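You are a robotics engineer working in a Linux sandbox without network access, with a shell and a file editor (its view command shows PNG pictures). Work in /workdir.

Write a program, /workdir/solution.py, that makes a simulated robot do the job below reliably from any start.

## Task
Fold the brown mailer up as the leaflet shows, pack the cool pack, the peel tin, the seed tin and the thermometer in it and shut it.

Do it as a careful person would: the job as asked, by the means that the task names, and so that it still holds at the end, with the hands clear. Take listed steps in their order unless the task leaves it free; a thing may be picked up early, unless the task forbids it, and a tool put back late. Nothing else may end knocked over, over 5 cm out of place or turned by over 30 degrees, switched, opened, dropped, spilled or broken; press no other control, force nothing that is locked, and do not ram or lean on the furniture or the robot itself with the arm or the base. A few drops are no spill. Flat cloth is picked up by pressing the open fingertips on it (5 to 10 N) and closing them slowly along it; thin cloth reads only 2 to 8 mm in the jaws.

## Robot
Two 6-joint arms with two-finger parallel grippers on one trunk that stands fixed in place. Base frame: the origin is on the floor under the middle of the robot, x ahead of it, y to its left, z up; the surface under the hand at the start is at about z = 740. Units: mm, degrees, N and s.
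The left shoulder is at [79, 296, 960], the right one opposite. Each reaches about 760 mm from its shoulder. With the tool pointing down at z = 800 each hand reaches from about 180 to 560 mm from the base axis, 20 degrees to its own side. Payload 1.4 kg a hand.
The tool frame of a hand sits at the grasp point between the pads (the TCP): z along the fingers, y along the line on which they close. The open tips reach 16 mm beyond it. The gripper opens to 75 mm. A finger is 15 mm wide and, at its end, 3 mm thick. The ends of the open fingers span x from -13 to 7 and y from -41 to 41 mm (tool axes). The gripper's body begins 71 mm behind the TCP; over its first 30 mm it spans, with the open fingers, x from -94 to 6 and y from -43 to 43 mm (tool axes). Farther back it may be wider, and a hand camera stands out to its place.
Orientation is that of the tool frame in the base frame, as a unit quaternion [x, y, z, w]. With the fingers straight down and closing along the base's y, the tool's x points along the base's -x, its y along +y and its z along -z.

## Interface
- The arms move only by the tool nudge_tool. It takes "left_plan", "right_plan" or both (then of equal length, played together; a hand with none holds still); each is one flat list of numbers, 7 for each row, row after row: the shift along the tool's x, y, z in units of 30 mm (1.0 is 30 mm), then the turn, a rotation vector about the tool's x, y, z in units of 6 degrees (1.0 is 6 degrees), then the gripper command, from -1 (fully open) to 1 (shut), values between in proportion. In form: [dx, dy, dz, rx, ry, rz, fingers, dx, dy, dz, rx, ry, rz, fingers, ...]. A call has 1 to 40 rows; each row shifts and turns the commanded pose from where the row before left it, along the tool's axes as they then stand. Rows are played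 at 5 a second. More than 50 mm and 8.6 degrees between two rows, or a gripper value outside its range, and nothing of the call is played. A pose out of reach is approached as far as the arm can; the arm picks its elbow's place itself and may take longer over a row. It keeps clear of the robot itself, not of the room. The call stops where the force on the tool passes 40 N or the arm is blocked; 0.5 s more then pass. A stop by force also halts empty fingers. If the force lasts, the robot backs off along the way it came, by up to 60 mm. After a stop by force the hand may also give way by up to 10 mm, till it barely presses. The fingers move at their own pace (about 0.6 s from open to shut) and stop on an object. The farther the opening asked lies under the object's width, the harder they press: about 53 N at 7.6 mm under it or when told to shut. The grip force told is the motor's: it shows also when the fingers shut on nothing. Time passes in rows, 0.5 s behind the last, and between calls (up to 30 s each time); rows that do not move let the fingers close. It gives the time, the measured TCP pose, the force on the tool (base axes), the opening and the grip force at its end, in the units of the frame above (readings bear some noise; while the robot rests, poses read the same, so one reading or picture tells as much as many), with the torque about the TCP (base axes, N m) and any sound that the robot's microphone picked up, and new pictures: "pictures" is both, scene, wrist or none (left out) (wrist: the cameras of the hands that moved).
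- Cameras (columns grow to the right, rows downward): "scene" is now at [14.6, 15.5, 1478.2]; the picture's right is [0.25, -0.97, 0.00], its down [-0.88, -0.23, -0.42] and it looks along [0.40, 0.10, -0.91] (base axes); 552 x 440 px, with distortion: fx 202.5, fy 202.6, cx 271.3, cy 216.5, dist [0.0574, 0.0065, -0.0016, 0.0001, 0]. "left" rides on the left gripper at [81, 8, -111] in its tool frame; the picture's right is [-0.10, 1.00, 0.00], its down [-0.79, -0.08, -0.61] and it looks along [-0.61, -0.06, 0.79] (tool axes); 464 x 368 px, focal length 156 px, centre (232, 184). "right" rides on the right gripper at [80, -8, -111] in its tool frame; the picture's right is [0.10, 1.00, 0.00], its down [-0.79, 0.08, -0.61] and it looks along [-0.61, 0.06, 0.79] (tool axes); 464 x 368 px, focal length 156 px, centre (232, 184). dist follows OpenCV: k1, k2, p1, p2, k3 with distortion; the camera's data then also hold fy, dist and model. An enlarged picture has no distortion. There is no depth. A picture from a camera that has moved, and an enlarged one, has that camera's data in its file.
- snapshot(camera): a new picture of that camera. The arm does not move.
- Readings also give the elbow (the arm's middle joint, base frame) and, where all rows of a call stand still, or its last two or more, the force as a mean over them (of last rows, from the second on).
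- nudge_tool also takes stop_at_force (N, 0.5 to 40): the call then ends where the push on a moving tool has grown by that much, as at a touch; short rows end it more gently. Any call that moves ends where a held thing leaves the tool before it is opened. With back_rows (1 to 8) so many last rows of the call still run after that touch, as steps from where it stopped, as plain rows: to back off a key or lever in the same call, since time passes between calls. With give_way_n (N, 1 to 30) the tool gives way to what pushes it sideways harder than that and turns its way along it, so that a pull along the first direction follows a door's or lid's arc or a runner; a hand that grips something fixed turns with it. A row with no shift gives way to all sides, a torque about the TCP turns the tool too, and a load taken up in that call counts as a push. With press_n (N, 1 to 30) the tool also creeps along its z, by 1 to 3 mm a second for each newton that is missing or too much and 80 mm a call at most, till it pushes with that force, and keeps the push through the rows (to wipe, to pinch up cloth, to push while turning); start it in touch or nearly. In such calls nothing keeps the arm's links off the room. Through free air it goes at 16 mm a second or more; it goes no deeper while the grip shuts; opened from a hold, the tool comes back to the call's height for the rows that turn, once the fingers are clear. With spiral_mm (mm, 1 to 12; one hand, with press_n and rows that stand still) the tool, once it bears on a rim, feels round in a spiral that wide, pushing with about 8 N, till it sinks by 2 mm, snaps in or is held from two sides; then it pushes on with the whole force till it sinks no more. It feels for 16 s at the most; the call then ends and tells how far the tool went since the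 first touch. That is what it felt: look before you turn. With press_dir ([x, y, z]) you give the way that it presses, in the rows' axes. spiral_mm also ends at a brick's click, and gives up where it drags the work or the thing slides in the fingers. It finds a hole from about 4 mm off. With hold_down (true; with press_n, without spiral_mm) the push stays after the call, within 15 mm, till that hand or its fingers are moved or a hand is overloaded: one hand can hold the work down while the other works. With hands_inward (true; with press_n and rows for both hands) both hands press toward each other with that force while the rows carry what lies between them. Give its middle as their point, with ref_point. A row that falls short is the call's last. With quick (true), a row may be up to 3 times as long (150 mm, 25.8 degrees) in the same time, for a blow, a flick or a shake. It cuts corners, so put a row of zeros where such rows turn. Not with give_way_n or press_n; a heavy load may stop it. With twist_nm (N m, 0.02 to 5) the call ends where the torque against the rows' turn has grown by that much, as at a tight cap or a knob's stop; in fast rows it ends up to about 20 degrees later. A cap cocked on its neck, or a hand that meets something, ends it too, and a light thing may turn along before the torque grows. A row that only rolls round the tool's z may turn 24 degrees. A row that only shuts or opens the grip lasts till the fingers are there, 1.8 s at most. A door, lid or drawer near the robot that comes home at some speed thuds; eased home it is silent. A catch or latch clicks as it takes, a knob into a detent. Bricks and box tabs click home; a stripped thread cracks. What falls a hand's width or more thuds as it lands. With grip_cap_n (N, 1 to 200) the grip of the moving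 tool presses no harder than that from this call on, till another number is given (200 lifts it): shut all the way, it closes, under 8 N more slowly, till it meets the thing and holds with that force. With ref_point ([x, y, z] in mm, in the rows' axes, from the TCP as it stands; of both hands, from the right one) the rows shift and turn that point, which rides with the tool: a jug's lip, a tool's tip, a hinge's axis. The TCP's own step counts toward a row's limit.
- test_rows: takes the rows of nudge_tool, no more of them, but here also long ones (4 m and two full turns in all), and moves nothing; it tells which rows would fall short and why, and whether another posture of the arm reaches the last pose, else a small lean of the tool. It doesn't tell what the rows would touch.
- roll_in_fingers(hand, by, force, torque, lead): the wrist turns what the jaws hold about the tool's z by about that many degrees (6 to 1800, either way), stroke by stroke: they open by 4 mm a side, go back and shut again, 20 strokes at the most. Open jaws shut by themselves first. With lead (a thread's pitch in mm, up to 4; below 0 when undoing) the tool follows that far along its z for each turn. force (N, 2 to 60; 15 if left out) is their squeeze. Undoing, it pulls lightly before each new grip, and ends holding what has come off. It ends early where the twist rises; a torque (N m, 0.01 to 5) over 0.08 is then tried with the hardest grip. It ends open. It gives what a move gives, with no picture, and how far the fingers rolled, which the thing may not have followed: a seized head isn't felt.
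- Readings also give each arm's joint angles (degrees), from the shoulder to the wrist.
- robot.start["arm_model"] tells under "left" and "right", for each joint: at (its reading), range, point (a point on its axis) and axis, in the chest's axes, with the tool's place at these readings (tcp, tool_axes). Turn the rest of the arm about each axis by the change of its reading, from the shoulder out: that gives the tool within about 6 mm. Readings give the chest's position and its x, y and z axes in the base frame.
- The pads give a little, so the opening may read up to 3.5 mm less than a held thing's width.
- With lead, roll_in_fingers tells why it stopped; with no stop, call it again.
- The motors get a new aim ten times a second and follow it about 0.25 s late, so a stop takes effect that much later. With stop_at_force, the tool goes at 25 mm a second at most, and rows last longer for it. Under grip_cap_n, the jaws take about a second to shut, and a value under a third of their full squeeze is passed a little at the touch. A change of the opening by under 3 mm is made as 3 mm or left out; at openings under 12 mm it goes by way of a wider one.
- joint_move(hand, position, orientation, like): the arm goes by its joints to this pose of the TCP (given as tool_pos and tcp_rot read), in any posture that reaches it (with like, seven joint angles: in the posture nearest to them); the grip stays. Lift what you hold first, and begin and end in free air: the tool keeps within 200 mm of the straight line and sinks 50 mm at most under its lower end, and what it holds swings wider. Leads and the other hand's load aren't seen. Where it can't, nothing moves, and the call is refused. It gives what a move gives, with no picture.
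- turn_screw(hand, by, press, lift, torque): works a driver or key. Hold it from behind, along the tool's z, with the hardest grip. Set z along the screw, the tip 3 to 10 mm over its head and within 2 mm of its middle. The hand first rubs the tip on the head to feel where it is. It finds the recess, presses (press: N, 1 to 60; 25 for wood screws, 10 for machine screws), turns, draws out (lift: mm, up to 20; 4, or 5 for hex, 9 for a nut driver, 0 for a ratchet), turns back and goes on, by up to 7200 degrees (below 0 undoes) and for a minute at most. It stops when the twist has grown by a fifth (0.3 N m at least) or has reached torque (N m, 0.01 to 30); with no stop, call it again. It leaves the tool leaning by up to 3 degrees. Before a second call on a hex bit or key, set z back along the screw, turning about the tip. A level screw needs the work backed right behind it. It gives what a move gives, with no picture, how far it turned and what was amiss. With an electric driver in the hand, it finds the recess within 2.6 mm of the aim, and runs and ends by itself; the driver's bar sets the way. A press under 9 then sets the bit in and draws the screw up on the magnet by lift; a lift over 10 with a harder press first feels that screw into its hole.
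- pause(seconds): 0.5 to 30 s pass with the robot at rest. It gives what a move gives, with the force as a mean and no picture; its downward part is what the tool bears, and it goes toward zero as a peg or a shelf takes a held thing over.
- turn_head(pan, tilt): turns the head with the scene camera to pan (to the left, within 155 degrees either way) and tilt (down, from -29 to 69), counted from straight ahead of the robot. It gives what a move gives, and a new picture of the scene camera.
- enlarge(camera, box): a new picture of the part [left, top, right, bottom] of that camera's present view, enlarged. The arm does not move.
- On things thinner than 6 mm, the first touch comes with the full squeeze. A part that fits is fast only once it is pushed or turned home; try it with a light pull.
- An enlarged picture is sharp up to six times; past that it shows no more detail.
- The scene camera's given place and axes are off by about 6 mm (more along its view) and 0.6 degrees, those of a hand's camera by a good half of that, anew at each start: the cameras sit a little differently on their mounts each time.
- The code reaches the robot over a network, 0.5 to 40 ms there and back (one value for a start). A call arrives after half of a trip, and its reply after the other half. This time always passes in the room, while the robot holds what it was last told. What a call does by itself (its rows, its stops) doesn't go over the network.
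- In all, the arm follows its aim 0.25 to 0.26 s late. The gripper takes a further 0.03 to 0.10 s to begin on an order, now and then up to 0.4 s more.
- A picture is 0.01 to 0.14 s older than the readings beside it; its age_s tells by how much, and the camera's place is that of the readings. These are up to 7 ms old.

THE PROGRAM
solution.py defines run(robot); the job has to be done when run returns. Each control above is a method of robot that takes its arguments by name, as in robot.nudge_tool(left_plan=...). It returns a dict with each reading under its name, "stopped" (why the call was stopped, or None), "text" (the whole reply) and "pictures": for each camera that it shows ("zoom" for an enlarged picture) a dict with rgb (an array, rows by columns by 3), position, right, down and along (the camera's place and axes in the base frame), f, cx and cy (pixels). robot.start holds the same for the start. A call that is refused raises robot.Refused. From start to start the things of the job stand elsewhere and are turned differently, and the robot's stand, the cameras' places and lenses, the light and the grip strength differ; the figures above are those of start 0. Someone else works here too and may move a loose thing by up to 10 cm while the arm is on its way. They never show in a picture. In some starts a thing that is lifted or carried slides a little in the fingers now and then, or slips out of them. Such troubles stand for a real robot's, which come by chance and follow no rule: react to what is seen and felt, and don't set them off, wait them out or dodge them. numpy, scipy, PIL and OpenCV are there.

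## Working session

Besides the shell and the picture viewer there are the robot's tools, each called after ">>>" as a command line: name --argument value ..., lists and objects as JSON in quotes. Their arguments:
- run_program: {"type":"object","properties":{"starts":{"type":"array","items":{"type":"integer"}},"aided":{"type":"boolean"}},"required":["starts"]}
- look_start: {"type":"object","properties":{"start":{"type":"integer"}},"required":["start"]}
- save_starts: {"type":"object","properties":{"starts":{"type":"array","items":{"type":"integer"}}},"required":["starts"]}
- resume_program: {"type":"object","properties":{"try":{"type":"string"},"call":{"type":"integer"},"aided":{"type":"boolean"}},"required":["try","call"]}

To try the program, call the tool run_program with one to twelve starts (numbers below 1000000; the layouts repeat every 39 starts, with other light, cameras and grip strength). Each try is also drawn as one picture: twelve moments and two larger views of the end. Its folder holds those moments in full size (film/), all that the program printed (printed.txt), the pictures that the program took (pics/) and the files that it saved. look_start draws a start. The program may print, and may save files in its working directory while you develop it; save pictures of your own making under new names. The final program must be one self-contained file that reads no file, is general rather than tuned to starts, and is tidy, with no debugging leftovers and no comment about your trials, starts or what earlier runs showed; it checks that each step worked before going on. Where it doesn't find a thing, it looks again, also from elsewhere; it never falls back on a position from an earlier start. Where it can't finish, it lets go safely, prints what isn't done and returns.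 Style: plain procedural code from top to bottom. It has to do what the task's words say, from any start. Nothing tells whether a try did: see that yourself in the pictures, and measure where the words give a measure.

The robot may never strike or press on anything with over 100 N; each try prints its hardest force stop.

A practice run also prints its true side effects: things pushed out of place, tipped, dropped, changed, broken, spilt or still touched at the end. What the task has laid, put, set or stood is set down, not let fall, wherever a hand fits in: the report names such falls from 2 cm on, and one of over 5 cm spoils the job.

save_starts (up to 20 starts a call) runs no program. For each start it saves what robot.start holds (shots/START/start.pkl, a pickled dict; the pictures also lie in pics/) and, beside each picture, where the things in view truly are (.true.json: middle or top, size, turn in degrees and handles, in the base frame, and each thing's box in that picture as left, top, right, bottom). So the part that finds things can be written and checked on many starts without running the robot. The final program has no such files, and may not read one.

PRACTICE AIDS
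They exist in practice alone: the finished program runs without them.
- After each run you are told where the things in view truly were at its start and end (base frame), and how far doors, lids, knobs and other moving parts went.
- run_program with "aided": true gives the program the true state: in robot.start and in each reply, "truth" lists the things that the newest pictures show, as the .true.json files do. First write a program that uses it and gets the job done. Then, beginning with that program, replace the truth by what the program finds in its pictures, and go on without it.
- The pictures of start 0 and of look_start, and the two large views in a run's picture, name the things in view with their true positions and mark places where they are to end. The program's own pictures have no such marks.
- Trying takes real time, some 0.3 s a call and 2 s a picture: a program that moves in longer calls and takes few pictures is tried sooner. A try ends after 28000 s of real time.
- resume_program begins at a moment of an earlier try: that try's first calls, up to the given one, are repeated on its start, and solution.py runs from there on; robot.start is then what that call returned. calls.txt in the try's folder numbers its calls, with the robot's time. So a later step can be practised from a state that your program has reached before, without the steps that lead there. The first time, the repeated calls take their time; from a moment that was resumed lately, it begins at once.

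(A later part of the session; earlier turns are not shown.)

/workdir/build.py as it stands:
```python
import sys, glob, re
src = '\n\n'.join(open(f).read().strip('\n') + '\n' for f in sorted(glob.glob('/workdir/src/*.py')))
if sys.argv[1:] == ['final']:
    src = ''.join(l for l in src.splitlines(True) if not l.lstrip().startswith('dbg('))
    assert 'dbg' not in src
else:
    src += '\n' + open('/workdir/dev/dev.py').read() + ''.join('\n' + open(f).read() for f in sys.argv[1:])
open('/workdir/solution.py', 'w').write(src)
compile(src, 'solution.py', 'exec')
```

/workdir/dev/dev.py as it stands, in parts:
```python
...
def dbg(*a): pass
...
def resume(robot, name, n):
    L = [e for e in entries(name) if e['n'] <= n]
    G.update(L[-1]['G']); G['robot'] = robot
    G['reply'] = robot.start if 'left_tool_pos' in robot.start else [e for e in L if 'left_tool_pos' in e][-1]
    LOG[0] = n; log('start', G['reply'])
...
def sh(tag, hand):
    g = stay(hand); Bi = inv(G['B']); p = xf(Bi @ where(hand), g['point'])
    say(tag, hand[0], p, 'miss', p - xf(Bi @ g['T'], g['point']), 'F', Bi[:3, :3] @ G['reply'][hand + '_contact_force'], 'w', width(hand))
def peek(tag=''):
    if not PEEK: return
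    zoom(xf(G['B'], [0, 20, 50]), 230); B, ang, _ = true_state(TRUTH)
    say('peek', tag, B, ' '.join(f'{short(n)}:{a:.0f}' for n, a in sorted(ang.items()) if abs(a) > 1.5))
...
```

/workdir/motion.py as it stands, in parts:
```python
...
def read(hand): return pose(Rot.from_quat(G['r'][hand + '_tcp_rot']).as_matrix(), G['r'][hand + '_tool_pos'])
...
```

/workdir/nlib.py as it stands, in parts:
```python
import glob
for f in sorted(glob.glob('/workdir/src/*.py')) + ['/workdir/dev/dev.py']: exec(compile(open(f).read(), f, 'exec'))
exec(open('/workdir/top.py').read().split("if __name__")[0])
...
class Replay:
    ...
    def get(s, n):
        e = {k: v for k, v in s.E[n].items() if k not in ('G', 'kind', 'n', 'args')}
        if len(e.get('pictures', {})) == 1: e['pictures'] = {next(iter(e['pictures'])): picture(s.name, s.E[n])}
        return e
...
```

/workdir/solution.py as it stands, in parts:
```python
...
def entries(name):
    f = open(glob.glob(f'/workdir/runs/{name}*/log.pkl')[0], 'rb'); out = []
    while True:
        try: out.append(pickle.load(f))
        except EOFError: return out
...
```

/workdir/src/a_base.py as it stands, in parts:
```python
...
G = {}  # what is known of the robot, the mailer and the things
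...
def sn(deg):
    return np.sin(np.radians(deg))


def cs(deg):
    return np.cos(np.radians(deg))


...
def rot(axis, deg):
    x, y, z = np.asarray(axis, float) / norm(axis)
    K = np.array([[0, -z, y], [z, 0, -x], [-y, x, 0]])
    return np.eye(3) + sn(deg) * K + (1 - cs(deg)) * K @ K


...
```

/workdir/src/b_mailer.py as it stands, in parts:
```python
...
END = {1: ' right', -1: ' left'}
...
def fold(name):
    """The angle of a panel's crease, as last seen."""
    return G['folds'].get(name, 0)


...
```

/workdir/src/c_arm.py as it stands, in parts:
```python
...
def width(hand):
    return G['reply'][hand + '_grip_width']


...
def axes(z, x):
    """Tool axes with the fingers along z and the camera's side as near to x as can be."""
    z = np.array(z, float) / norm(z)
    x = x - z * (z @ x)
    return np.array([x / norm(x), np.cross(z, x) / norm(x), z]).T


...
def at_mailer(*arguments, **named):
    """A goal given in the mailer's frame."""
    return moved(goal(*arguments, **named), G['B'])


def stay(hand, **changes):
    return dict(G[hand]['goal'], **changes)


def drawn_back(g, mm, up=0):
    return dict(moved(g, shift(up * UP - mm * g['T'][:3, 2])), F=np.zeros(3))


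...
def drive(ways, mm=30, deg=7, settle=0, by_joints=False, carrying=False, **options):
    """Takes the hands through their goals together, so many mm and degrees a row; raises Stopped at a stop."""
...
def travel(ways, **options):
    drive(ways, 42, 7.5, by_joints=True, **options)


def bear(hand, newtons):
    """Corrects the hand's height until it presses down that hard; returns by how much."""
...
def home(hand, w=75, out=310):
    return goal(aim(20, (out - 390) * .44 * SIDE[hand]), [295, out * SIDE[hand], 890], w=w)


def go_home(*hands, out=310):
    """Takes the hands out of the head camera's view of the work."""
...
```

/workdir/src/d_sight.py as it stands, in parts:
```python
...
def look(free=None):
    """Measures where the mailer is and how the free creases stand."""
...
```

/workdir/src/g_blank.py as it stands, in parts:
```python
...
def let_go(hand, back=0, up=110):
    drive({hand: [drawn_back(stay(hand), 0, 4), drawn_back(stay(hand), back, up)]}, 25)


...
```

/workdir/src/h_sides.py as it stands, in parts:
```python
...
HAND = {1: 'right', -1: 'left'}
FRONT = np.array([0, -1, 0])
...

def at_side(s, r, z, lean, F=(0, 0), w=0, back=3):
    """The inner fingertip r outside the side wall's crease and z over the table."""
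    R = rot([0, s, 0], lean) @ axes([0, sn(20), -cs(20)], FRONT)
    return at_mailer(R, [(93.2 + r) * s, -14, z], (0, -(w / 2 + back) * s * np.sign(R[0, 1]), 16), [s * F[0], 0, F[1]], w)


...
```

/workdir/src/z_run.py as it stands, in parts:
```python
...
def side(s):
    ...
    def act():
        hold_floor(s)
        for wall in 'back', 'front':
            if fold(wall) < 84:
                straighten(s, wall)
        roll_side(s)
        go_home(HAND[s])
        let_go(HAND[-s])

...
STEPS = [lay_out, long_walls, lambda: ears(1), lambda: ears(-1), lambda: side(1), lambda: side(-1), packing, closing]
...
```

```bash
cd /workdir && cat > tmp/a2.py <<'E'
exec(open('/workdir/nlib.py').read())
for name,lo,hi,h in (('050',225,253,'right'),('051',236,254,'right'),('056',276,285,'left'),('057',272,283,'left'),('058',272,285,'left'),('071',266,280,'right')):
    print('==',name)
    for e in entries(name):
        if lo<=e['n']<=hi and e['kind']=='nudge_tool':
            a=e.get('args') or e.get('k') or {}
            pl=np.reshape(a.get(h+'_plan',[0]*7),(-1,7))
            print(e['n'], 'rows',len(pl),'ask w %.1f'%((1-pl[-1,6])*37.5),'cap',a.get('grip_cap_n'),'w',e[h+'_grip_width'],'ff',e[h+'_finger_force'],'F',e[h+'_contact_force'], 'z',e[h+'_tool_pos'][2], (e['stopped'] or '')[:60])
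E
python3 tmp/a2.py; cat runs/050_*/printed.txt | head -3; grep -n "^def run" -A40 runs/051_*/solution.py | tail -30
```

```text
== 050
241 rows 7 ask w 0.0 cap 8 w 20.0 ff 4.9 F [-0.6, 2.2, 8.7] z 781.9 
243 rows 5 ask w 0.0 cap None w 20.3 ff 8.0 F [-3.6, 0.1, 13.6] z 778.0 
245 rows 4 ask w 0.0 cap None w 20.8 ff 11.0 F [-2.9, -0.4, 19.3] z 774.4 
248 rows 5 ask w 0.0 cap 20 w 20.5 ff 16.5 F [-3.3, -1.9, 20.5] z 774.3 
250 rows 4 ask w 0.0 cap None w 13.8 ff 9.8 F [5.4, 4.0, 0.7] z 780.7 
251 rows 3 ask w 30.0 cap 200 w 29.9 ff 0.5 F [0.5, 0.4, 0.4] z 780.2 
== 051
243 rows 5 ask w 0.0 cap 8 w 9.1 ff 10.4 F [-5.7, -2.2, 13.7] z 783.3 
245 rows 4 ask w 0.0 cap None w 9.4 ff 6.3 F [-1.7, 0.1, 10.0] z 772.7 
247 rows 5 ask w 0.0 cap 5 w 9.4 ff 6.6 F [0.0, 0.7, 9.3] z 769.9 
249 rows 5 ask w 0.0 cap 3 w 9.4 ff 5.9 F [-1.3, 0.0, 9.4] z 769.4 
251 rows 4 ask w 30.0 cap 200 w 30.4 ff 0.0 F [-1.6, -0.2, -3.9] z 776.4 
253 rows 3 ask w 30.0 cap None w 30.4 ff 0.2 F [1.0, 0.4, -2.2] z 840.0 
== 056
276 rows 5 ask w 27.7 cap None w 28.1 ff 0.3 F [-1.3, 1.4, 2.4] z 799.6 
278 rows 3 ask w 17.7 cap None w 17.2 ff 3.0 F [-2.9, 2.8, 7.6] z 796.9 
280 rows 8 ask w 0.0 cap 10 w 15.1 ff 9.0 F [-1.7, -1.0, 9.4] z 794.0 
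282 rows 7 ask w 0.0 cap None w 12.5 ff 7.6 F [-0.2, 0.5, 8.5] z 779.2 
284 rows 4 ask w 30.0 cap 200 w 30.4 ff 0.8 F [-1.2, -0.3, -2.7] z 785.4 
285 rows 3 ask w 30.0 cap None w 30.2 ff 0.0 F [0.4, -0.4, -2.3] z 867.3 
== 057
272 rows 7 ask w 20.3 cap None w 19.5 ff 1.1 F [-1.8, 1.0, 1.9] z 792.1 
274 rows 8 ask w 0.0 cap 16 w 15.6 ff 12.1 F [4.9, -4.4, -7.0] z 793.2 
276 rows 4 ask w 0.0 cap None w 10.7 ff 14.2 F [-3.1, 0.1, 11.7] z 781.4 
278 rows 4 ask w 0.0 cap None w 8.6 ff 28.0 F [2.0, -2.3, 13.2] z 776.9 
280 rows 4 ask w 0.0 cap None w 8.6 ff 27.5 F [-3.1, -0.1, 27.7] z 773.9 
282 rows 5 ask w 30.0 cap 200 w 29.9 ff 0.9 F [2.2, -2.0, -3.5] z 778.0 
283 rows 3 ask w 30.0 cap None w 29.6 ff 0.0 F [-0.8, -0.3, -2.4] z 858.4 
== 058
272 rows 8 ask w 34.5 cap None w 32.5 ff 0.7 F [-2.2, 1.9, 1.8] z 784.5 
274 rows 4 ask w 13.5 cap None w 13.8 ff 1.6 F [0.9, -0.9, -0.5] z 793.8 stopped in row 4 (left hand): the held thing left the tool; 
276 rows 4 ask w 7.5 cap None w 8.6 ff 28.6 F [-0.8, -0.9, -6.8] z 795.2 
278 rows 4 ask w 7.5 cap None w 8.6 ff 28.5 F [-2.6, -0.6, 26.8] z 788.4 
280 rows 4 ask w 7.5 cap None w 8.8 ff 29.1 F [-5.0, 0.4, 35.5] z 784.9 
282 rows 4 ask w 7.5 cap None w 9.1 ff 30.3 F [-2.9, 0.9, 15.1] z 789.3 stopped in row 4 (left hand): the force on the tool passed i
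284 rows 3 ask w 30.0 cap 200 w 29.9 ff 0.0 F [1.4, -1.6, -1.7] z 785.5 
285 rows 3 ask w 30.0 cap None w 29.9 ff 0.0 F [0.1, 0.0, -2.6] z 865.6 
== 071
266 rows 5 ask w 67.4 cap None w 67.6 ff 0.4 F [-0.3, -0.3, 4.2] z 841.8 
267 rows 13 ask w 44.1 cap None w 43.9 ff 0.4 F [-0.3, -0.3, 1.2] z 813.6 
269 rows 8 ask w 34.5 cap None w 34.3 ff 0.5 F [-4.4, -3.5, 3.5] z 787.5 
271 rows 4 ask w 13.5 cap None w 13.0 ff 4.7 F [0.4, 0.7, -2.5] z 793.8 stopped in row 4 (right hand): the held thing left the tool;
272 rows 2 ask w 13.5 cap None w 13.0 ff 5.0 F [1.7, 1.4, -9.2] z 796.1 
273 rows 3 ask w 9.5 cap None w 10.4 ff 12.5 F [6.9, 5.5, -5.2] z 797.9 
275 rows 7 ask w 9.5 cap None w 9.1 ff 4.6 F [0.0, -0.3, 2.3] z 778.2 stopped in row 7 (right hand): the held thing left the tool;
276 rows 3 ask w 9.5 cap None w 9.1 ff 4.3 F [1.8, 2.4, 6.5] z 777.1 
278 rows 4 ask w 30.0 cap 200 w 30.4 ff 0.7 F [0.3, 1.2, -2.6] z 784.8 
279 rows 3 ask w 30.0 cap None w 30.2 ff 0.1 F [0.7, 0.5, -2.9] z 875.3 
280 rows 7 ask w 30.0 cap None w 30.2 ff 0.1 F [2.3, -0.2, 0.5] z 910.5 
240  box (393.0, 13.0, 741.0, -88.0, 0) back:85 bearL:82 bearR:90 fearL:86 fearR:90 front:85 innerR:76 outerR:90 topR:88
241 cap8 r [ 77.8 -11.7  24.3] miss [ 3.1 -2.3  0.2] ff [ 0.  0. -8.] F [-2.2 -0.5  8.7] w 20.0
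242  box (393.0, 13.0, 741.0, -88.0, 0) back:85 bearL:82 bearR:89 fearL:86 fearR:89 front:85 innerR:76 outerR:89 topR:88
608:def run(robot):
609-    resume(robot,'049',241);look();hand='right'
610-    g=stay(hand)
611-    def at(du,dz,f,w): return dict(moved(g,shift(G['B'][:3,:3]@[du,0,dz])),F=-f*UP,w=w)
612-    drive(right=at(0,0,0,0),settle=4,grip_cap_n=8);sh('cap8',hand);peek()
613-    drive(right=at(0,-3,14,0),settle=2,mm=2);sh('down',hand);peek()
614-    drive(right=at(0,-6,14,0),settle=4,grip_cap_n=5);sh('cap5',hand);peek()
615-    drive(right=at(0,-8,12,0),settle=4,grip_cap_n=3);sh('cap3',hand);peek()
616-    drive(right=at(0,-3,0,30),settle=2,grip_cap_n=200);sh('open',hand);peek()
617-    drive(right=at(0,60,0,30));look()
```

```bash
cd /workdir && python3 - <<'E'
s = open('src/h_sides.py').read()
s = s[:s.index('def at_side')] + '''def at_side(s, r, z, lean, F=(0, 0), w=0, tip=0):
    """The inner fingertip r outside the side wall's crease and z over the table; or the point so far inward of it."""
    R = rot([0, s, 0], lean) @ axes([0, sn(20), -cs(20)], FRONT)
    return at_mailer(R, [(93.2 + r) * s, -14, z], (0, -(w / 2 + tip) * s * np.sign(R[0, 1]), 16), [s * F[0], 0, F[1]], w)


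def on_inner(s, outer, top, inner, d, lean, force=0, w=0, tip=3):
    """A fingertip on the inner wall, d from its crease, when the side's three creases are folded by these angles."""
    angles = np.cumsum([outer, top, inner, -90])
    r, z = np.array([cs(angles), sn(angles)]) @ [58.1, 6.8, d, 1.4]
    return at_side(s, r, 1.4 + z, lean, (-force * cs(angles[3]), -force * sn(angles[3])), w, tip)


def crease_side(s):
    """Lifts the side by its inner wall, and then pushes close to the narrow top, which would else stay unfolded."""
    hand = HAND[s]
    travel({hand: at_side(s, 150, 50, 55)})
    drive({hand: [at_side(s, r, 11, 55, tip=3) for r in (132, 104)]}, 10)
    drive({hand: [on_inner(s, a, 0, 20 + .3 * a, 37 + a / 15, 60, 1 + a / 50) for a in (10, 25, 40, 55, 70, 50, 25)]}, 15)
    dbg(peek('rest'))
    drive({hand: [on_inner(s, a, 0, 20, 11, 60, a / 30, 19) for a in (20, 40, 60, 75, 88)]}, 12)
    dbg(peek('up'))
    drive({hand: [on_inner(s, 90, a, 25 + a / 4, 11 + a / 40, 56 - a / 2, 5 + a / 16, 19, 3 - a / 28) for a in (20, 40, 60, 80)]}, 4, 4, 2)
    dbg(sh('top', hand), peek('top'))
    drive({hand: [on_inner(s, 90, 35, 15, 13, 35, 0, 22), on_inner(s, 65, 20, 15, 13, 50, 0, 30), at_side(s, 50, 90, 55, w=70)]}, 12)
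    dbg(peek('rest'))


def roll_side(s):
    """One finger raises and backs the outer wall, the other rolls the inner wall over the ears until its tabs are home."""
    hand = HAND[s]

    def backing(outer, lean, w):
        return at_side(s, 46 * cs(outer) + 1.4 * sn(outer), 46 * sn(outer), lean, (-outer / 30, 0), w, -w)

    def rolling(angle, d, lean, force):
        return at_side(s, d * cs(angle), 61.5 + d * sn(angle), lean, (0, -force), (1 - d * cs(angle)) / cs(lean))

    travel({hand: drawn_back(backing(35, 58, 70), 40)})
    drive({hand: [backing(*a) for a in ((35, 58, 70), (55, 58, 70), (72, 55, 66), (89, 50, 60))]}, 12)
    dbg(peek('up'))
    drive({hand: [rolling(*a) for a in ((153, 43, 44, 2), (170, 40, 32, 4), (195, 41, 18, 4), (222, 44, 4, 3))]}, 6, 4)
    dbg(peek('222'))
    drive({hand: [rolling(*a) for a in ((232, 41, 0, 0), (240, 36, 0, 0))]}, 4, 4, 1)
    dbg(sh('240', hand), peek('240'))
    drive({hand: at_side(s, -3.4, 35, 0)}, 2, settle=2)
    dbg(sh('shut', hand), peek('shut'))
    drive({hand: stay(hand)}, settle=3, grip_cap_n=12)
    dbg(sh('cap', hand), peek('cap'))
    drive({hand: at_side(s, -3.4, 25, 0, (0, -14))}, 3, settle=1)
    dbg(sh('seat', hand), peek('seat'))
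    drive({hand: dict(drawn_back(stay(hand), 0, 3), w=30)}, settle=2, grip_cap_n=200)
    drive({hand: drawn_back(stay(hand), 0, 90)})
    G['folds'].update({'outer' + END[s]: 90, 'top' + END[s]: 80, 'inner' + END[s]: 99})
'''
open('src/h_sides.py','w').write(s)
s = open('src/z_run.py').read()
s = s.replace("""        roll_side(s)
""", """        if fold(outer) < 35:
            crease_side(s)
        roll_side(s)
""")
open('src/z_run.py','w').write(s)
s = open('dev/dev.py').read()
s = s.replace("'w', width(hand))", "'w', width(hand), 'ff', G['reply'][hand + '_finger_force'])")
open('dev/dev.py','w').write(s)
E
cat > tmp/r1.py <<'E'
PEEK = True
def run(robot):
    resume(robot, '071_start24', 264)
    s = 1; hand = 'right'
E
cat runs/071_start24/calls.txt | sed -n 250,268p; cat > tmp/a3.py <<'E'
exec(open('/workdir/nlib.py').read())
for e in entries('071_start24'):
    if 252<=e['n']<=266: print(e['n'], e['kind'], e.get('right_tool_pos'), e.get('left_tool_pos'))
E
python3 tmp/a3.py; cat ndry.py
```

```text
250 466.9 s nudge_tool
251 468.7 s nudge_tool
252 468.8 s enlarge
253 472.3 s nudge_tool
254 473.9 s nudge_tool
255 475.2 s nudge_tool
256 477.6 s nudge_tool
257 480.4 s nudge_tool
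258 481.9 s nudge_tool
259 483.7 s nudge_tool
260 486.4 s nudge_tool
261 488.0 s nudge_tool
262 489.2 s nudge_tool
263 491.3 s nudge_tool
264 495.6 s nudge_tool
265 495.6 s enlarge
266 497.2 s nudge_tool
267 500.5 s nudge_tool
268 500.5 s enlarge
252 enlarge None None
252 mark [299.0, -312.6, 910.8] [289.7, 314.7, 905.7]
253 nudge_tool [298.2, -310.5, 910.4] [384.6, 36.0, 867.7]
254 nudge_tool [298.2, -310.5, 910.4] [380.4, 37.3, 768.7]
255 nudge_tool [298.1, -310.5, 910.3] [379.9, 37.5, 757.3]
256 nudge_tool [483.3, -159.0, 806.3] [380.0, 37.8, 757.3]
257 nudge_tool [459.0, -90.9, 788.5] [380.0, 37.7, 757.3]
258 nudge_tool [477.8, -158.9, 808.6] [380.1, 37.7, 757.3]
259 nudge_tool [296.7, -158.9, 809.0] [380.1, 37.7, 757.3]
260 nudge_tool [322.1, -91.3, 791.8] [380.4, 37.8, 757.3]
261 nudge_tool [316.3, -159.1, 810.4] [380.4, 37.7, 757.3]
262 nudge_tool [382.8, -253.8, 801.7] [380.4, 37.7, 757.3]
263 nudge_tool [372.3, -206.3, 762.9] [380.6, 38.0, 757.3]
264 nudge_tool [374.2, -66.0, 858.4] [380.6, 38.0, 757.3]
265 enlarge None None
266 nudge_tool [374.5, -86.7, 841.8] [380.6, 37.9, 757.3]
# dry run of the new program with ideal readings; reports reach and collisions.  usage: ndry.py starts... [-v]
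exec(open('/workdir/nlib.py').read())
import io, contextlib
O = {}
for f in ('kin', 'motion', 'dev0', 'vis0', 'cal0', 'geo'): exec(open(f'/workdir/{f}.py').read(), O)
def old(folds): return {k.replace('front ear', 'fear').replace('back ear', 'bear').replace(' right', 'R').replace(' left', 'L'): v for k, v in folds.items()}
V = '-v' in sys.argv
class Fake:
    def __init__(s, n):
        s.start = s.r = load(n); G['reply'] = s.r; s.T = {h: reading(h) for h in SIDE}; s.seen = set()
    def out(s):
        s.r = dict(s.r, stopped=None, text='', pictures={})
        for h in SIDE:
            T = stay(h)['T']; s.r[h + '_tool_pos'] = T[:3, 3].tolist(); s.r[h + '_tcp_rot'] = Rotation.from_matrix(T[:3, :3]).as_quat().tolist(); s.r[h + '_contact_force'] = -stay(h)['F'] * 1.4
        return s.r
    def nudge_tool(s, **k):
        s.r = dict(s.r); worst = {}; n = max(len(k.get(h + '_plan', [])) for h in s.T) // 7; near = (99,)
        for i in range(n):
            for h in s.T:
                if h + '_plan' not in k: continue
                r = np.array(k[h + '_plan'][7 * i:7 * i + 7])
                if norm(r[:3]) * 30 > 50 or norm(r[3:6]) * 6 > 8.6: worst['long'] = r
                s.T[h] = s.T[h] @ twist(np.r_[r[:3] * 30, np.radians(r[3:6] * 6)]); w = (1 - r[6]) * 37.5
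                s.r[h + '_grip_width'] = w if w > 0 else s.r[h + '_grip_width'] if s.r[h + '_grip_width'] == HELD[0] or 0 else HELD[0] if k.get('grip_cap_n', 200) < 100 else 2.4
                mg = room(h, s.T[h])
                if mg < worst.get(h, (0,))[0]: worst[h] = (round(mg), inverse(h, s.T[h])[0].round().tolist())
            if i % 3 == 0 or i == n - 1:
                P = {h: O['hand_parts'](s.T[h], s.r[h + '_grip_width']) for h in s.T}
                if norm(s.T['left'][:3, 3] - s.T['right'][:3, 3]) < 400:
                    c = O['clearance'](*[P[h] + O['arm_parts'](h, s.T[h])[1:] for h in P]); a = min(c, key=c.get); near = min(near, (round(c[a]), a, i))
                for h in P:
                    if h + '_plan' in k and V:
                        fast = abs(np.array(k[h + '_plan'][7 * i:7 * i + 3])).max() > 1.02
                        c = O['clearance']((P[h] if fast else P[h][8:]) + O['arm_parts'](h, s.T[h])[1:], O['box_parts'](G['B'], old(G['folds']))); a = min(c, key=c.get)
                        if c[a] < worst.get(h + 'box', (6,))[0]: worst[h + 'box'] = (round(c[a]), a, i)
        if near[0] < 10: worst['hands'] = near
        if worst: print('  !!', LOG[0], sys._getframe(3).f_code.co_name, sys._getframe(3).f_lineno, sys._getframe(4).f_lineno, worst)
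        return s.out()
    def __getattr__(s, a): return lambda **k: s.out()
HELD = [55]
def look(free=None): return np.zeros(2)
def calibrate(p): G['rounds'].append(0)
def overview(): pass
def survey_table(p): G['edge'] = EDGES[N]
def search_mailer(p, t): t = truth(N)['brown mailer']; G['B'] = flat(*t['centre'][:2], t['yaw'])
def hand_view(h): pass
def zoom(*a): pass
def camera(p): return np.eye(4)
def fit_thing(p, name, middle, reach, z=0):
    HELD[0] = THINGS[name][1] - 1
    if name in G['things']: return np.r_[middle, G['things'][name][2]], 2
    t = ITEMS[N][name]; return np.array([*t[:2], t[2]], float), 2
_p = pinch_up
def pinch_up(*a): HELD[0] = 55; _p(*a)
def report(*a): pass
report_item = sh = mark = report
_say = say
def say(*a):
    if V or a[0] in ('TILTED', 'FAILED') and not (a[0] == 'TILTED' and a[2] < 8) or '-g' in sys.argv and a[0] in ('grip', 'slide'): print('  ', LOG[0], sys._getframe(1).f_code.co_name, *a)
EDGES = [204,264,204,216,264,204,204,288,204,204,296,204,248,304,300,204,204,256,220,208,204,208,344,204,252,308,208,204,248,244,204,252,264,204,204,204,204,296,204]
ITEMS = pickle.load(open('/workdir/tmp/items.pkl', 'rb'))
_call = call
def call(name, **k):
    if name == 'turn_head': return dict(pictures=dict(scene=dict(rgb=np.zeros((440, 552, 3)))))
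    return _call(name, **k)
def jump(): G['B'] = flat(max(390, G['edge'] + 75), 0, -90); G['folds'] = {'front': 88, 'back': 88, 'lid': -25, 'tuck': 18, **{k + e: a for e in END.values() for k, a in (('outer', 90), ('top', 80), ('inner', 99), ('front ear', 90), ('back ear', 90))}}
if '-1' in sys.argv: STEPS[1:] = [jump, packing]
for N in [int(a) for a in sys.argv[1:] if a[0] != '-']:
    G.clear(); LOG[0] = 0; print('start', N, end=' '); run(Fake(N)); print('calls', LOG[0])
```

```bash
cd /workdir && cat > tmp/r1.py <<'E'
PEEK = True
def run(robot):
    resume(robot, '071_start24', 261)
    s = 1
    crease_side(s); roll_side(s); go_home(HAND[s]); peek('end')
E
python3 build.py tmp/r1.py
```

```text
(no output)
```

>>> resume_program --try "071_start24" --call 261 --aided true

```text
start 24: the program ran to its end; ended at 523 s after 27 calls; force stops 0; side effects: post box is still touched; picture: runs/072_start24/film.png
truly, at the start (base frame, mm): brown mailer middle [415.0, -8.0, 741.0], turned -72.0 degrees; cool pack middle [483.0, 480.0, 749.0], turned -146.0 degrees; brown mailer inside top [419.0, -6.0, 743.0], turned -72.0 degrees; peel tin middle [507.0, 230.0, 749.0], turned -20.0 degrees; seed tin middle [605.0, -152.0, 749.0], turned -138.0 degrees; thermometer middle [508.0, -346.0, 748.0], turned -20.0 degrees; brown mailer right front ear middle [372.0, -143.0, 741.0], turned to -0.0 degrees (shut 90.0, open 0.0); brown mailer left inner wall middle [357.0, 170.0, 741.0], turned to 0.0 degrees (shut 90.0, open 0.0); brown mailer right inner wall middle [474.0, -185.0, 741.0], turned to 0.0 degrees (shut 90.0, open 0.0); brown mailer right wall top middle [464.0, -155.0, 741.0], turned to 0.0 degrees (shut 90.0, open 0.0);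 brown mailer left wall top middle [367.0, 139.0, 741.0], turned to 0.0 degrees (shut 90.0, open 0.0); brown mailer right outer wall middle [454.0, -124.0, 741.0], turned to -0.0 degrees (shut 90.0, open 0.0)
truly, at the end (base frame, mm): brown mailer middle [395.0, 5.0, 741.0], turned -89.0 degrees; cool pack middle [483.0, 480.0, 749.0], turned -146.0 degrees; brown mailer inside top [399.0, 5.0, 743.0], turned -89.0 degrees; peel tin middle [407.0, 391.0, 749.0], turned -5.0 degrees; seed tin middle [414.0, -418.0, 749.0], turned -123.0 degrees; thermometer middle [508.0, -346.0, 748.0], turned -20.0 degrees; brown mailer front wall middle [336.0, 4.0, 770.0], turned to 84.5 degrees (shut 90.0, open 0.0); brown mailer left front ear middle [360.0, 97.0, 771.0], turned to 85.6 degrees (shut 90.0, open 0.0); brown mailer left back ear middle [429.0, 98.0, 772.0], turned to 83.9 degrees (shut 90.0, open 0.0); brown mailer back wall middle [455.0, 6.0, 770.0], turned to 83.7 degrees (shut 90.0, open 0.0); brown mailer left outer wall middle [394.0, 128.0, 742.0], turned to 0.2 degrees (shut 90.0, open 0.0); brown mailer right inner wall middle [396.0, -80.0, 773.0], turned to 107.5 degrees (shut 90.0, open 0.0); brown mailer left wall top middle [393.0, 160.0, 742.0], turned to 0.2 degrees (shut 90.0, open 0.0); brown mailer right front ear middle [362.0, -85.0, 771.0], turned to 89.5 degrees (shut 90.0, open 0.0); brown mailer right outer wall middle [396.0, -88.0, 771.0], turned to 89.7 degrees (shut 90.0, open 0.0); brown mailer right wall top middle [396.0, -85.0, 801.0], turned to 69.7 degrees (shut 90.0, open 0.0)
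truly, parts that move: brown mailer right front ear turns from 90 (shut) to 0 (open) degrees: -0 at the start, -13.5 to 147.5 on the way, 89.5 at the end; brown mailer left inner wall turns from 90 (shut) to 0 (open) degrees: 0 at the start, 0 to 0.1 on the way, 0.1 at the end; brown mailer right inner wall turns from 90 (shut) to 0 (open) degrees: 0 at the start, -0.1 to 112.4 on the way, 107.5 at the end; brown mailer right wall top turns from 90 (shut) to 0 (open) degrees: 0 at the start, -0.3 to 83.8 on the way, 69.7 at the end; brown mailer left wall top turns from 90 (shut) to 0 (open) degrees: 0 at the start, 0 to 0.2 on the way, 0.2 at the end; brown mailer right outer wall turns from 90 (shut) to 0 (open) degrees: -0 at the start, -0.2 to 90.5 on the way, 89.7 at the end; brown mailer left front ear turns from 90 (shut) to 0 (open) degrees: -13.5 at the start, -13.5 to 148.7 on the way, 85.6 at the end; brown mailer left outer wall turns from 90 (shut) to 0 (open) degrees: 0.1 at the start, 0 to 0.2 on the way, 0.2 at the end
265 peek rest [395.   6. -89.   0.] back:83 beL:84 beR:85 front:86 feL:86 feR:85 iR:18 oR:32
267 peek up [395.   6. -89.   0.] back:83 beL:84 beR:90 front:86 feL:86 feR:90 iR:19 oR:90 tR:4
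268 top r [ 82.  -15.3  48.9] miss [ 6.9 -1.3 -5.4] F [ 0.4 -2.4  4.7] w 19.2 ff 1.5
269 peek top [395.   6. -89.   0.] back:84 beL:84 beR:89 front:85 feL:86 feR:89 iR:63 oR:88 tR:82
271 peek rest [395.   5. -89.   0.] back:84 beL:84 beR:85 front:85 feL:86 feR:85 iR:34 oR:48 tR:42
274 peek up [395.   5. -89.   0.] back:83 beL:84 beR:91 front:85 feL:86 feR:91 iR:34 oR:90 tR:42
276 peek 222 [396.   6. -89.   0.] back:83 beL:84 beR:90 front:85 feL:86 feR:90 iR:65 oR:90 tR:79
277 240 r [ 76.8 -13.7  29.4] miss [ 1.6  0.3 -1. ] F [-3.4  4.1 -2.5] w 18.7 ff 5.1
278 peek 240 [396.   6. -89.   0.] back:84 beL:84 beR:90 front:85 feL:86 feR:90 iR:80 oR:90 tR:84
279 shut r [ 91.5 -14.   32.1] miss [ 1.7  0.  -2.9] F [-5.3  7.1 -8.1] w 8.6 ff 31.2
280 peek shut [395.   5. -89.   0.] back:84 beL:84 beR:90 front:84 feL:86 feR:90 iR:112 oR:90 tR:68
281 cap r [ 91.5 -14.1  32.2] miss [ 1.7 -0.1 -2.8] F [ -4.2   6.5 -11. ] w 8.6 ff 31.3
282 peek cap [395.   5. -89.   0.] back:84 beL:84 beR:90 front:84 feL:86 feR:90 iR:112 oR:90 tR:68
283 seat r [ 93.9 -17.2  25.3] miss [ 4.1 -3.2  0.3] F [ 0.2 -3.1 28.4] w 8.6 ff 31.2
284 peek seat [395.   5. -89.   0.] back:84 beL:84 beR:90 front:84 feL:86 feR:90 iR:112 oR:90 tR:68
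288 peek end [395.   5. -89.   0.] back:84 beL:84 front:84 feL:86 feR:90 iR:108 oR:90 tR:70
```

```bash
cd /workdir && cat > tmp/r1.py <<'E'
PEEK = True
def run(robot):
    resume(robot, '072_start24', 278)
    s = 1; hand = 'right'
    drive({hand: at_side(s, -8.2, 33, 0, w=9.5)}, 2, settle=3)
    sh('shut', hand), peek('shut')
    drive({hand: at_side(s, -8.2, 25, 0, (0, -10), w=9.5)}, 3, settle=1)
    sh('seat', hand), peek('seat')
    for w in 9, 8.5, 8:
        drive({hand: stay(hand, w=w)}, settle=3); sh('w %.1f' % w, hand)
    drive({hand: dict(drawn_back(stay(hand), 0, 3), w=30)}, settle=2, grip_cap_n=200)
    drive({hand: drawn_back(stay(hand), 0, 60)}); peek('free')
    drive({hand: at_side(s, -5, 72, 0, tip=0)}, settle=2)
    for f in 0, 10, 20:
        drive({hand: at_side(s, -5, 62, 0, (0, -f))}, 3, settle=1); sh('press', hand), peek('press')
    drive({hand: drawn_back(stay(hand), 0, 60)}); peek('free')
E
python3 build.py tmp/r1.py; tail -12 runs/072_start24/calls.txt
```

```text
277 513.8 s nudge_tool
278 513.9 s enlarge
279 515.7 s nudge_tool
280 515.7 s enlarge
281 517.1 s nudge_tool
282 517.1 s enlarge
283 518.7 s nudge_tool
284 518.8 s enlarge
285 520.1 s nudge_tool
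286 521.3 s nudge_tool
287 523.2 s nudge_tool
288 523.3 s enlarge
```

>>> resume_program --try "072_start24" --call 278 --aided true

```text
start 24: the program ran to its end; ended at 531 s after 20 calls; force stops 0; side effects: post box is still touched; picture: runs/073_start24/film.png
truly, at the start (base frame, mm): brown mailer middle [415.0, -8.0, 741.0], turned -72.0 degrees; cool pack middle [483.0, 480.0, 749.0], turned -146.0 degrees; brown mailer inside top [419.0, -6.0, 743.0], turned -72.0 degrees; peel tin middle [507.0, 230.0, 749.0], turned -20.0 degrees; seed tin middle [605.0, -152.0, 749.0], turned -138.0 degrees; thermometer middle [508.0, -346.0, 748.0], turned -20.0 degrees; brown mailer right front ear middle [372.0, -143.0, 741.0], turned to -0.0 degrees (shut 90.0, open 0.0); brown mailer left inner wall middle [357.0, 170.0, 741.0], turned to 0.0 degrees (shut 90.0, open 0.0); brown mailer right inner wall middle [474.0, -185.0, 741.0], turned to 0.0 degrees (shut 90.0, open 0.0); brown mailer right wall top middle [464.0, -155.0, 741.0], turned to 0.0 degrees (shut 90.0, open 0.0); brown mailer left wall top middle [367.0, 139.0, 741.0], turned to 0.0 degrees (shut 90.0, open 0.0); brown mailer right outer wall middle [454.0, -124.0, 741.0], turned to -0.0 degrees (shut 90.0, open 0.0)
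truly, at the end (base frame, mm): brown mailer middle [396.0, 5.0, 741.0], turned -89.0 degrees; cool pack middle [483.0, 480.0, 749.0], turned -146.0 degrees; brown mailer inside top [400.0, 5.0, 743.0], turned -89.0 degrees; seed tin middle [414.0, -418.0, 749.0], turned -123.0 degrees; thermometer middle [508.0, -346.0, 748.0], turned -20.0 degrees; brown mailer front wall middle [338.0, 4.0, 770.0], turned to 87.9 degrees (shut 90.0, open 0.0); brown mailer left front ear middle [361.0, 96.0, 770.0], turned to 85.6 degrees (shut 90.0, open 0.0); brown mailer left back ear middle [427.0, 98.0, 770.0], turned to 83.9 degrees (shut 90.0, open 0.0); brown mailer back wall middle [453.0, 6.0, 771.0], turned to 87.7 degrees (shut 90.0, open 0.0); brown mailer right wall top middle [397.0, -85.0, 799.0], turned to 92.7 degrees (shut 90.0, open 0.0); brown mailer left outer wall middle [394.0, 128.0, 742.0], turned to 0.1 degrees (shut 90.0, open 0.0); brown mailer right lid wing middle [482.0, -97.0, 849.0], turned to -0.6 degrees (shut 90.0, open 0.0); brown mailer right front ear middle [365.0, -85.0, 770.0], turned to 89.5 degrees (shut 90.0, open 0.0); brown mailer right inner wall middle [397.0, -81.0, 771.0], turned to 86.6 degrees (shut 90.0, open 0.0); brown mailer right outer wall middle [397.0, -88.0, 771.0], turned to 89.5 degrees (shut 90.0, open 0.0); brown mailer right back ear middle [430.0, -84.0, 770.0], turned to 89.5 degrees (shut 90.0, open 0.0)
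truly, parts that move: brown mailer right front ear turns from 90 (shut) to 0 (open) degrees: -0 at the start, -0 to 91 on the way, 89.5 at the end; brown mailer left inner wall turns from 90 (shut) to 0 (open) degrees: 0 at the start, 0 to 0 on the way, 0 at the end; brown mailer right inner wall turns from 90 (shut) to 0 (open) degrees: 0 at the start, 0 to 110.6 on the way, 86.6 at the end; brown mailer right wall top turns from 90 (shut) to 0 (open) degrees: 0 at the start, 0 to 93.9 on the way, 92.7 at the end; brown mailer left wall top turns from 90 (shut) to 0 (open) degrees: 0 at the start, 0 to 0.2 on the way, 0.2 at the end; brown mailer right outer wall turns from 90 (shut) to 0 (open) degrees: -0 at the start, -0 to 90.5 on the way, 89.5 at the end; brown mailer front wall turns from 90 (shut) to 0 (open) degrees: 87.4 at the start, 84.5 to 87.9 on the way, 87.9 at the end; brown mailer left front ear turns from 90 (shut) to 0 (open) degrees: 85.6 at the start, 85.6 to 85.6 on the way, 85.6 at the end
279 STOPPED stopped in row 4 (right hand): the held thing left the tool; the commanded pose 
280 shut r [ 86.1 -14.2  32.7] miss [ 1.1 -0.2 -0.3] F [ 1.8 -0.7 -6.9] w 9.4 ff 4.7
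281 peek shut [395.   5. -89.   0.] back:84 beL:84 beR:90 front:84 feL:86 feR:90 iR:111 oR:90 tR:69
282 seat r [ 86.9 -15.2  22.9] miss [ 1.9 -1.2 -2.1] F [ 0.4 -0.6  9.8] w 9.6 ff 6.0
283 peek seat [396.   5. -89.   0.] back:84 beL:84 beR:90 front:84 feL:86 feR:90 iR:101 oR:90 tR:80
284 w 9.0 r [ 86.9 -15.2  22.7] miss [ 1.9 -1.2 -2.3] F [ 0.4 -0.6  9.5] w 9.4 ff 5.8
285 w 8.5 r [ 87.  -15.2  22.5] miss [ 2.  -1.2 -2.5] F [-1.7  1.6 10.6] w 8.8 ff 33.7
286 w 8.0 r [ 87.  -15.2  22.5] miss [ 2.  -1.2 -2.5] F [-0.1  1.1 11.9] w 8.8 ff 33.9
289 peek free [396.   5. -89.   0.] back:84 beL:84 beR:90 front:84 feL:86 feR:90 iR:100 oR:90 tR:79
291 press r [ 89.2 -15.6  63.1] miss [ 1.  -1.6  1.1] F [ 2.4 -2.3  5.4] w 0.0 ff 43.1
292 peek press [396.   5. -89.   0.] back:84 beL:84 beR:90 front:84 feL:86 feR:90 iR:100 oR:90 tR:79
293 heard click, click
293 press r [ 89.2 -16.2  61. ] miss [ 1.  -2.2 -1. ] F [-0.7  0.8 16.5] w 0.0 ff 43.2
294 peek press [396.   5. -89.   0.] back:87 beL:84 beR:90 front:88 feL:86 feR:90 iR:95 oR:90 tR:85
295 press r [ 90.1 -17.8  58.3] miss [ 1.9 -3.8 -3.7] F [ 1.3 -2.3 25.8] w 0.0 ff 43.3
296 peek press [396.   5. -89.   0.] back:87 beL:84 beR:90 front:88 feL:86 feR:90 iR:86 oR:90 tR:94
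298 peek free [396.   5. -89.   0.] back:88 beL:84 beR:90 front:88 feL:86 feR:90 iR:87 oR:90 tR:93
```

```bash
cd /workdir && python3 - <<'E'
s = open('src/h_sides.py').read()
a = s.index("    drive({hand: at_side(s, -3.4, 35, 0)}, 2, settle=2)")
s = s[:a] + '''    drive({hand: at_side(s, -8.2, 33, 0, w=9.6)}, 2, settle=3)
    dbg(sh('shut', hand), peek('shut'))
    drive({hand: at_side(s, -8.2, 24, 0, (0, -10), 9.6)}, 3, settle=1)
    dbg(sh('seat', hand), peek('seat'))
    drive({hand: at_side(s, -18, 27, 0, w=30)}, 10, settle=2)
    drive({hand: at_side(s, -18, 85, 0, w=30)})
    G['folds'].update({'outer' + END[s]: 90, 'top' + END[s]: 85, 'inner' + END[s]: 95})


def press_home(s):
    """Presses on the top of a rolled side wall, which drives its tabs through their slots."""
    hand = HAND[s]
    travel({hand: at_side(s, -5, 85, 0)}, settle=2)
    drive({hand: [at_side(s, -5, 66, 0), at_side(s, -5, 62, 0, (0, -17))]}, 5, settle=1)
    bear(hand, 23)
    dbg(sh('press', hand), peek('press'))
    drive({hand: at_side(s, -5, 110, 0)})
'''
open('src/h_sides.py','w').write(s)
s = open('src/z_run.py').read()
s = s.replace("""        roll_side(s)
""", """        roll_side(s)
        press_home(s)
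""")
open('src/z_run.py','w').write(s)
E
cat > tmp/r1.py <<'E'
PEEK = True
def run(robot):
    resume(robot, '071_start24', 261)
    s = 1
    crease_side(s); roll_side(s); press_home(s); go_home(HAND[s]); let_go(HAND[-s]); go_home()
    look({'front': (70, 100), 'back': (70, 100), 'lid': (-45, 20), 'outer right': (0, 92), 'top right': (0, 95), 'inner right': (0, 105)})
    try:
        for step in STEPS[5:]: step()
    except Unfinished as what:
        print('Not done:', what)
E
python3 build.py tmp/r1.py
```

```text
(no output)
```

>>> resume_program --try "071_start24" --call 261 --aided true

```text
start 24: the program ran to its end; ended at 949 s after 248 calls; force stops 0; side effects: none; picture: runs/074_start24/film.png
truly, at the start (base frame, mm): brown mailer middle [415.0, -8.0, 741.0], turned -72.0 degrees; cool pack middle [483.0, 480.0, 749.0], turned -146.0 degrees; brown mailer inside top [419.0, -6.0, 743.0], turned -72.0 degrees; peel tin middle [507.0, 230.0, 749.0], turned -20.0 degrees; seed tin middle [605.0, -152.0, 749.0], turned -138.0 degrees; thermometer middle [508.0, -346.0, 748.0], turned -20.0 degrees; brown mailer right front ear middle [372.0, -143.0, 741.0], turned to -0.0 degrees (shut 90.0, open 0.0); brown mailer left inner wall middle [357.0, 170.0, 741.0], turned to 0.0 degrees (shut 90.0, open 0.0); brown mailer right inner wall middle [474.0, -185.0, 741.0], turned to 0.0 degrees (shut 90.0, open 0.0); brown mailer right wall top middle [464.0, -155.0, 741.0], turned to 0.0 degrees (shut 90.0, open 0.0); brown mailer left wall top middle [367.0, 139.0, 741.0], turned to 0.0 degrees (shut 90.0, open 0.0); brown mailer right outer wall middle [454.0, -124.0, 741.0], turned to -0.0 degrees (shut 90.0, open 0.0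)
truly, at the end (base frame, mm): brown mailer middle [455.0, 19.0, 741.0], turned -82.0 degrees; cool pack middle [455.0, 54.0, 752.0], turned -174.0 degrees; brown mailer inside top [459.0, 20.0, 743.0], turned -82.0 degrees; peel tin middle [462.0, -12.0, 752.0], turned 18.0 degrees; seed tin middle [461.0, -13.0, 770.0], turned -99.0 degrees; thermometer middle [458.0, 46.0, 769.0], turned 1.0 degrees; brown mailer left wall top middle [443.0, 108.0, 800.0], turned to 86.6 degrees (shut 90.0, open 0.0); brown mailer left lid wing middle [442.0, 98.0, 813.0], turned to 95.1 degrees (shut 90.0, open 0.0); brown mailer left outer wall middle [442.0, 112.0, 771.0], turned to 89.5 degrees (shut 90.0, open 0.0); brown mailer left inner wall middle [443.0, 105.0, 771.0], turned to 92.6 degrees (shut 90.0, open 0.0); brown mailer right wall top middle [468.0, -70.0, 800.0], turned to 88.5 degrees (shut 90.0, open 0.0); brown mailer right lid wing middle [464.0, -60.0, 813.0], turned to 95.6 degrees (shut 90.0, open 0.0); brown mailer right outer wall middle [468.0, -74.0, 771.0], turned to 89.5 degrees (shut 90.0, open 0.0); brown mailer tuck flap middle [401.0, 12.0, 877.0], turned to -6.7 degrees (shut 90.0, open 0.0); brown mailer right inner wall middle [467.0, -67.0, 771.0], turned to 90.8 degrees (shut 90.0, open 0.0); brown mailer front wall middle [400.0, 11.0, 770.0], turned to 90.7 degrees (shut 90.0, open 0.0)
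truly, parts that move: brown mailer right front ear turns from 90 (shut) to 0 (open) degrees: -0 at the start, -0 to 90.8 on the way, 89.5 at the end; brown mailer left inner wall turns from 90 (shut) to 0 (open) degrees: 0 at the start, 0 to 109.1 on the way, 92.6 at the end; brown mailer right inner wall turns from 90 (shut) to 0 (open) degrees: 0 at the start, 0 to 106.6 on the way, 90.8 at the end; brown mailer right wall top turns from 90 (shut) to 0 (open) degrees: 0 at the start, 0 to 89.5 on the way, 88.5 at the end; brown mailer left wall top turns from 90 (shut) to 0 (open) degrees: 0 at the start, -0.4 to 97.7 on the way, 86.6 at the end; brown mailer right outer wall turns from 90 (shut) to 0 (open) degrees: -0 at the start, -0 to 90.5 on the way, 89.5 at the end; brown mailer front wall turns from 90 (shut) to 0 (open) degrees: 87.4 at the start, 84.3 to 91.3 on the way, 90.7 at the end; brown mailer left front ear turns from 90 (shut) to 0 (open) degrees: 85.6 at the start, 85.4 to 92.6 on the way, 89.5 at the end
.7] w 2.1 ff 55.8
436 look [396.  -1. -86.] err [-2.9 -1.4 -1.1] tilt 0 lid:11/7
441 peek wing [400.   0. -85.   0.] back:90 front:90 iL:92 lid:9 oL:90 tL:87 tR:89 tuck:24 wL:161 wR:96
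447 look [396.  -2. -86.] err [-3.5 -1.7 -0.9] tilt 0 lid:6 tuck:18 wL:102/95
447 MARK folding the tuck flap t=806
450 top r [ 20.3  42.6 181.4] miss [ 2.3  1.5 -1.7] F [0.3 1.4 2.9] w 2.1 ff 55.8
452 peek tuck [400.   0. -85.   0.] back:88 front:90 iL:92 lid:-19 oL:90 tL:87 tR:89 tuck:100 wL:95 wR:96
458 look [399.  -1. -86.] err [-3.6 -1.3 -0.2] tilt 0 lid:5 tuck:52
458 MARK shutting the lid t=830
461 pinch r [  1.2   4.4 139.7] miss [ 1.2  0.1 -0.8] F [-1.2  6.9  3.6] w 33.0 ff 2.2
462 peek pinch [403.   0. -86.   0.] back:90 beR:90 front:90 iR:91 lid:16 tL:87 tR:89 tuck:125 wL:95 wR:96
463 69 r [  1.3 -40.9  63.8] miss [ 1.3 -1.5 -1.8] F [ 0.9 -0.9  3.8] w 33.0 ff 3.2
464 peek 69 [407.   3. -86.   0.] back:91 front:90 iR:91 lid:70 oR:90 tL:87 tR:89 tuck:122 wL:95 wR:96
470 look [414.   5. -88.] err [-5.1 -2.3 -0.6] tilt 0 lid:62 tuck:89/56
473 STOPPED stopped in row 10 (right hand): the held thing left the tool; the commanded pose
474 pinch r [ -1.8 -17.9  87.5] miss [-1.8 21.3 19.1] F [-0.6 -3.   9.1] w 33.8 ff 19.2
475 peek pinch [431.  10. -90.   4.] back:90 front:91 iR:91 lid:57 oR:90 tL:87 tR:89 tuck:34 wL:95 wR:96
476 69 r [ -2.6 -23.1  82.3] miss [-2.6 16.3 16.7] F [ 0.3 -2.7  7.9] w 34.1 ff 19.7
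477 peek 69 [432.  10. -89.   4.] back:90 front:91 iR:91 lid:62 oR:90 tL:87 tR:89 tuck:26 wL:95 wR:96
485 look [434.   9. -90.] err [-4.2 -1.3 -0.3] tilt 0 lid:42 tuck:87/-6
488 pinch r [  2.8 -20.1 102. ] miss [ 2.8 10.1  1. ] F [ 1.3 -2.6  1.8] w 34.6 ff 0.2
489 peek pinch [437.  10. -90.   0.] back:91 front:91 iR:91 lid:62 oR:90 tL:87 tR:88 tuck:-2 wL:95 wR:96
490 69 r [  0.4 -39.4  65.3] miss [ 0.4  0.  -0.3] F [ 0.3 -0.5  3.6] w 34.6 ff 0.0
491 peek 69 [437.  10. -90.   0.] back:91 front:91 iR:91 lid:88 oR:90 tL:87 tR:88 tuck:-2 wL:95 wR:96
497 look [430.   9. -90.] err [-4.5 -2.  -0.9] tilt 0 lid:57 tuck:88/8
500 pinch r [  2.5 -29.   81.3] miss [2.5 9.1 4.4] F [ 3.5 -4.5  2.9] w 34.6 ff 1.1
501 peek pinch [453.  16. -83.   0.] back:90 front:91 iR:91 lid:62 oR:90 tL:87 tR:88 tuck:3 wL:95 wR:96
502 69 r [  1.9 -38.4  65.8] miss [1.9 1.  0.1] F [0.2 0.8 3.2] w 34.6 ff 0.8
503 peek 69 [450.  16. -83.   0.] front:91 iL:93 iR:91 lid:71 oR:90 tL:87 tR:88 tuck:-6 wL:95 wR:96
509 look [451.  17. -82.] err [-3.8 -2.  -0.5] tilt 0 lid:43 tuck:61/-7
Not done: shutting the lid
```

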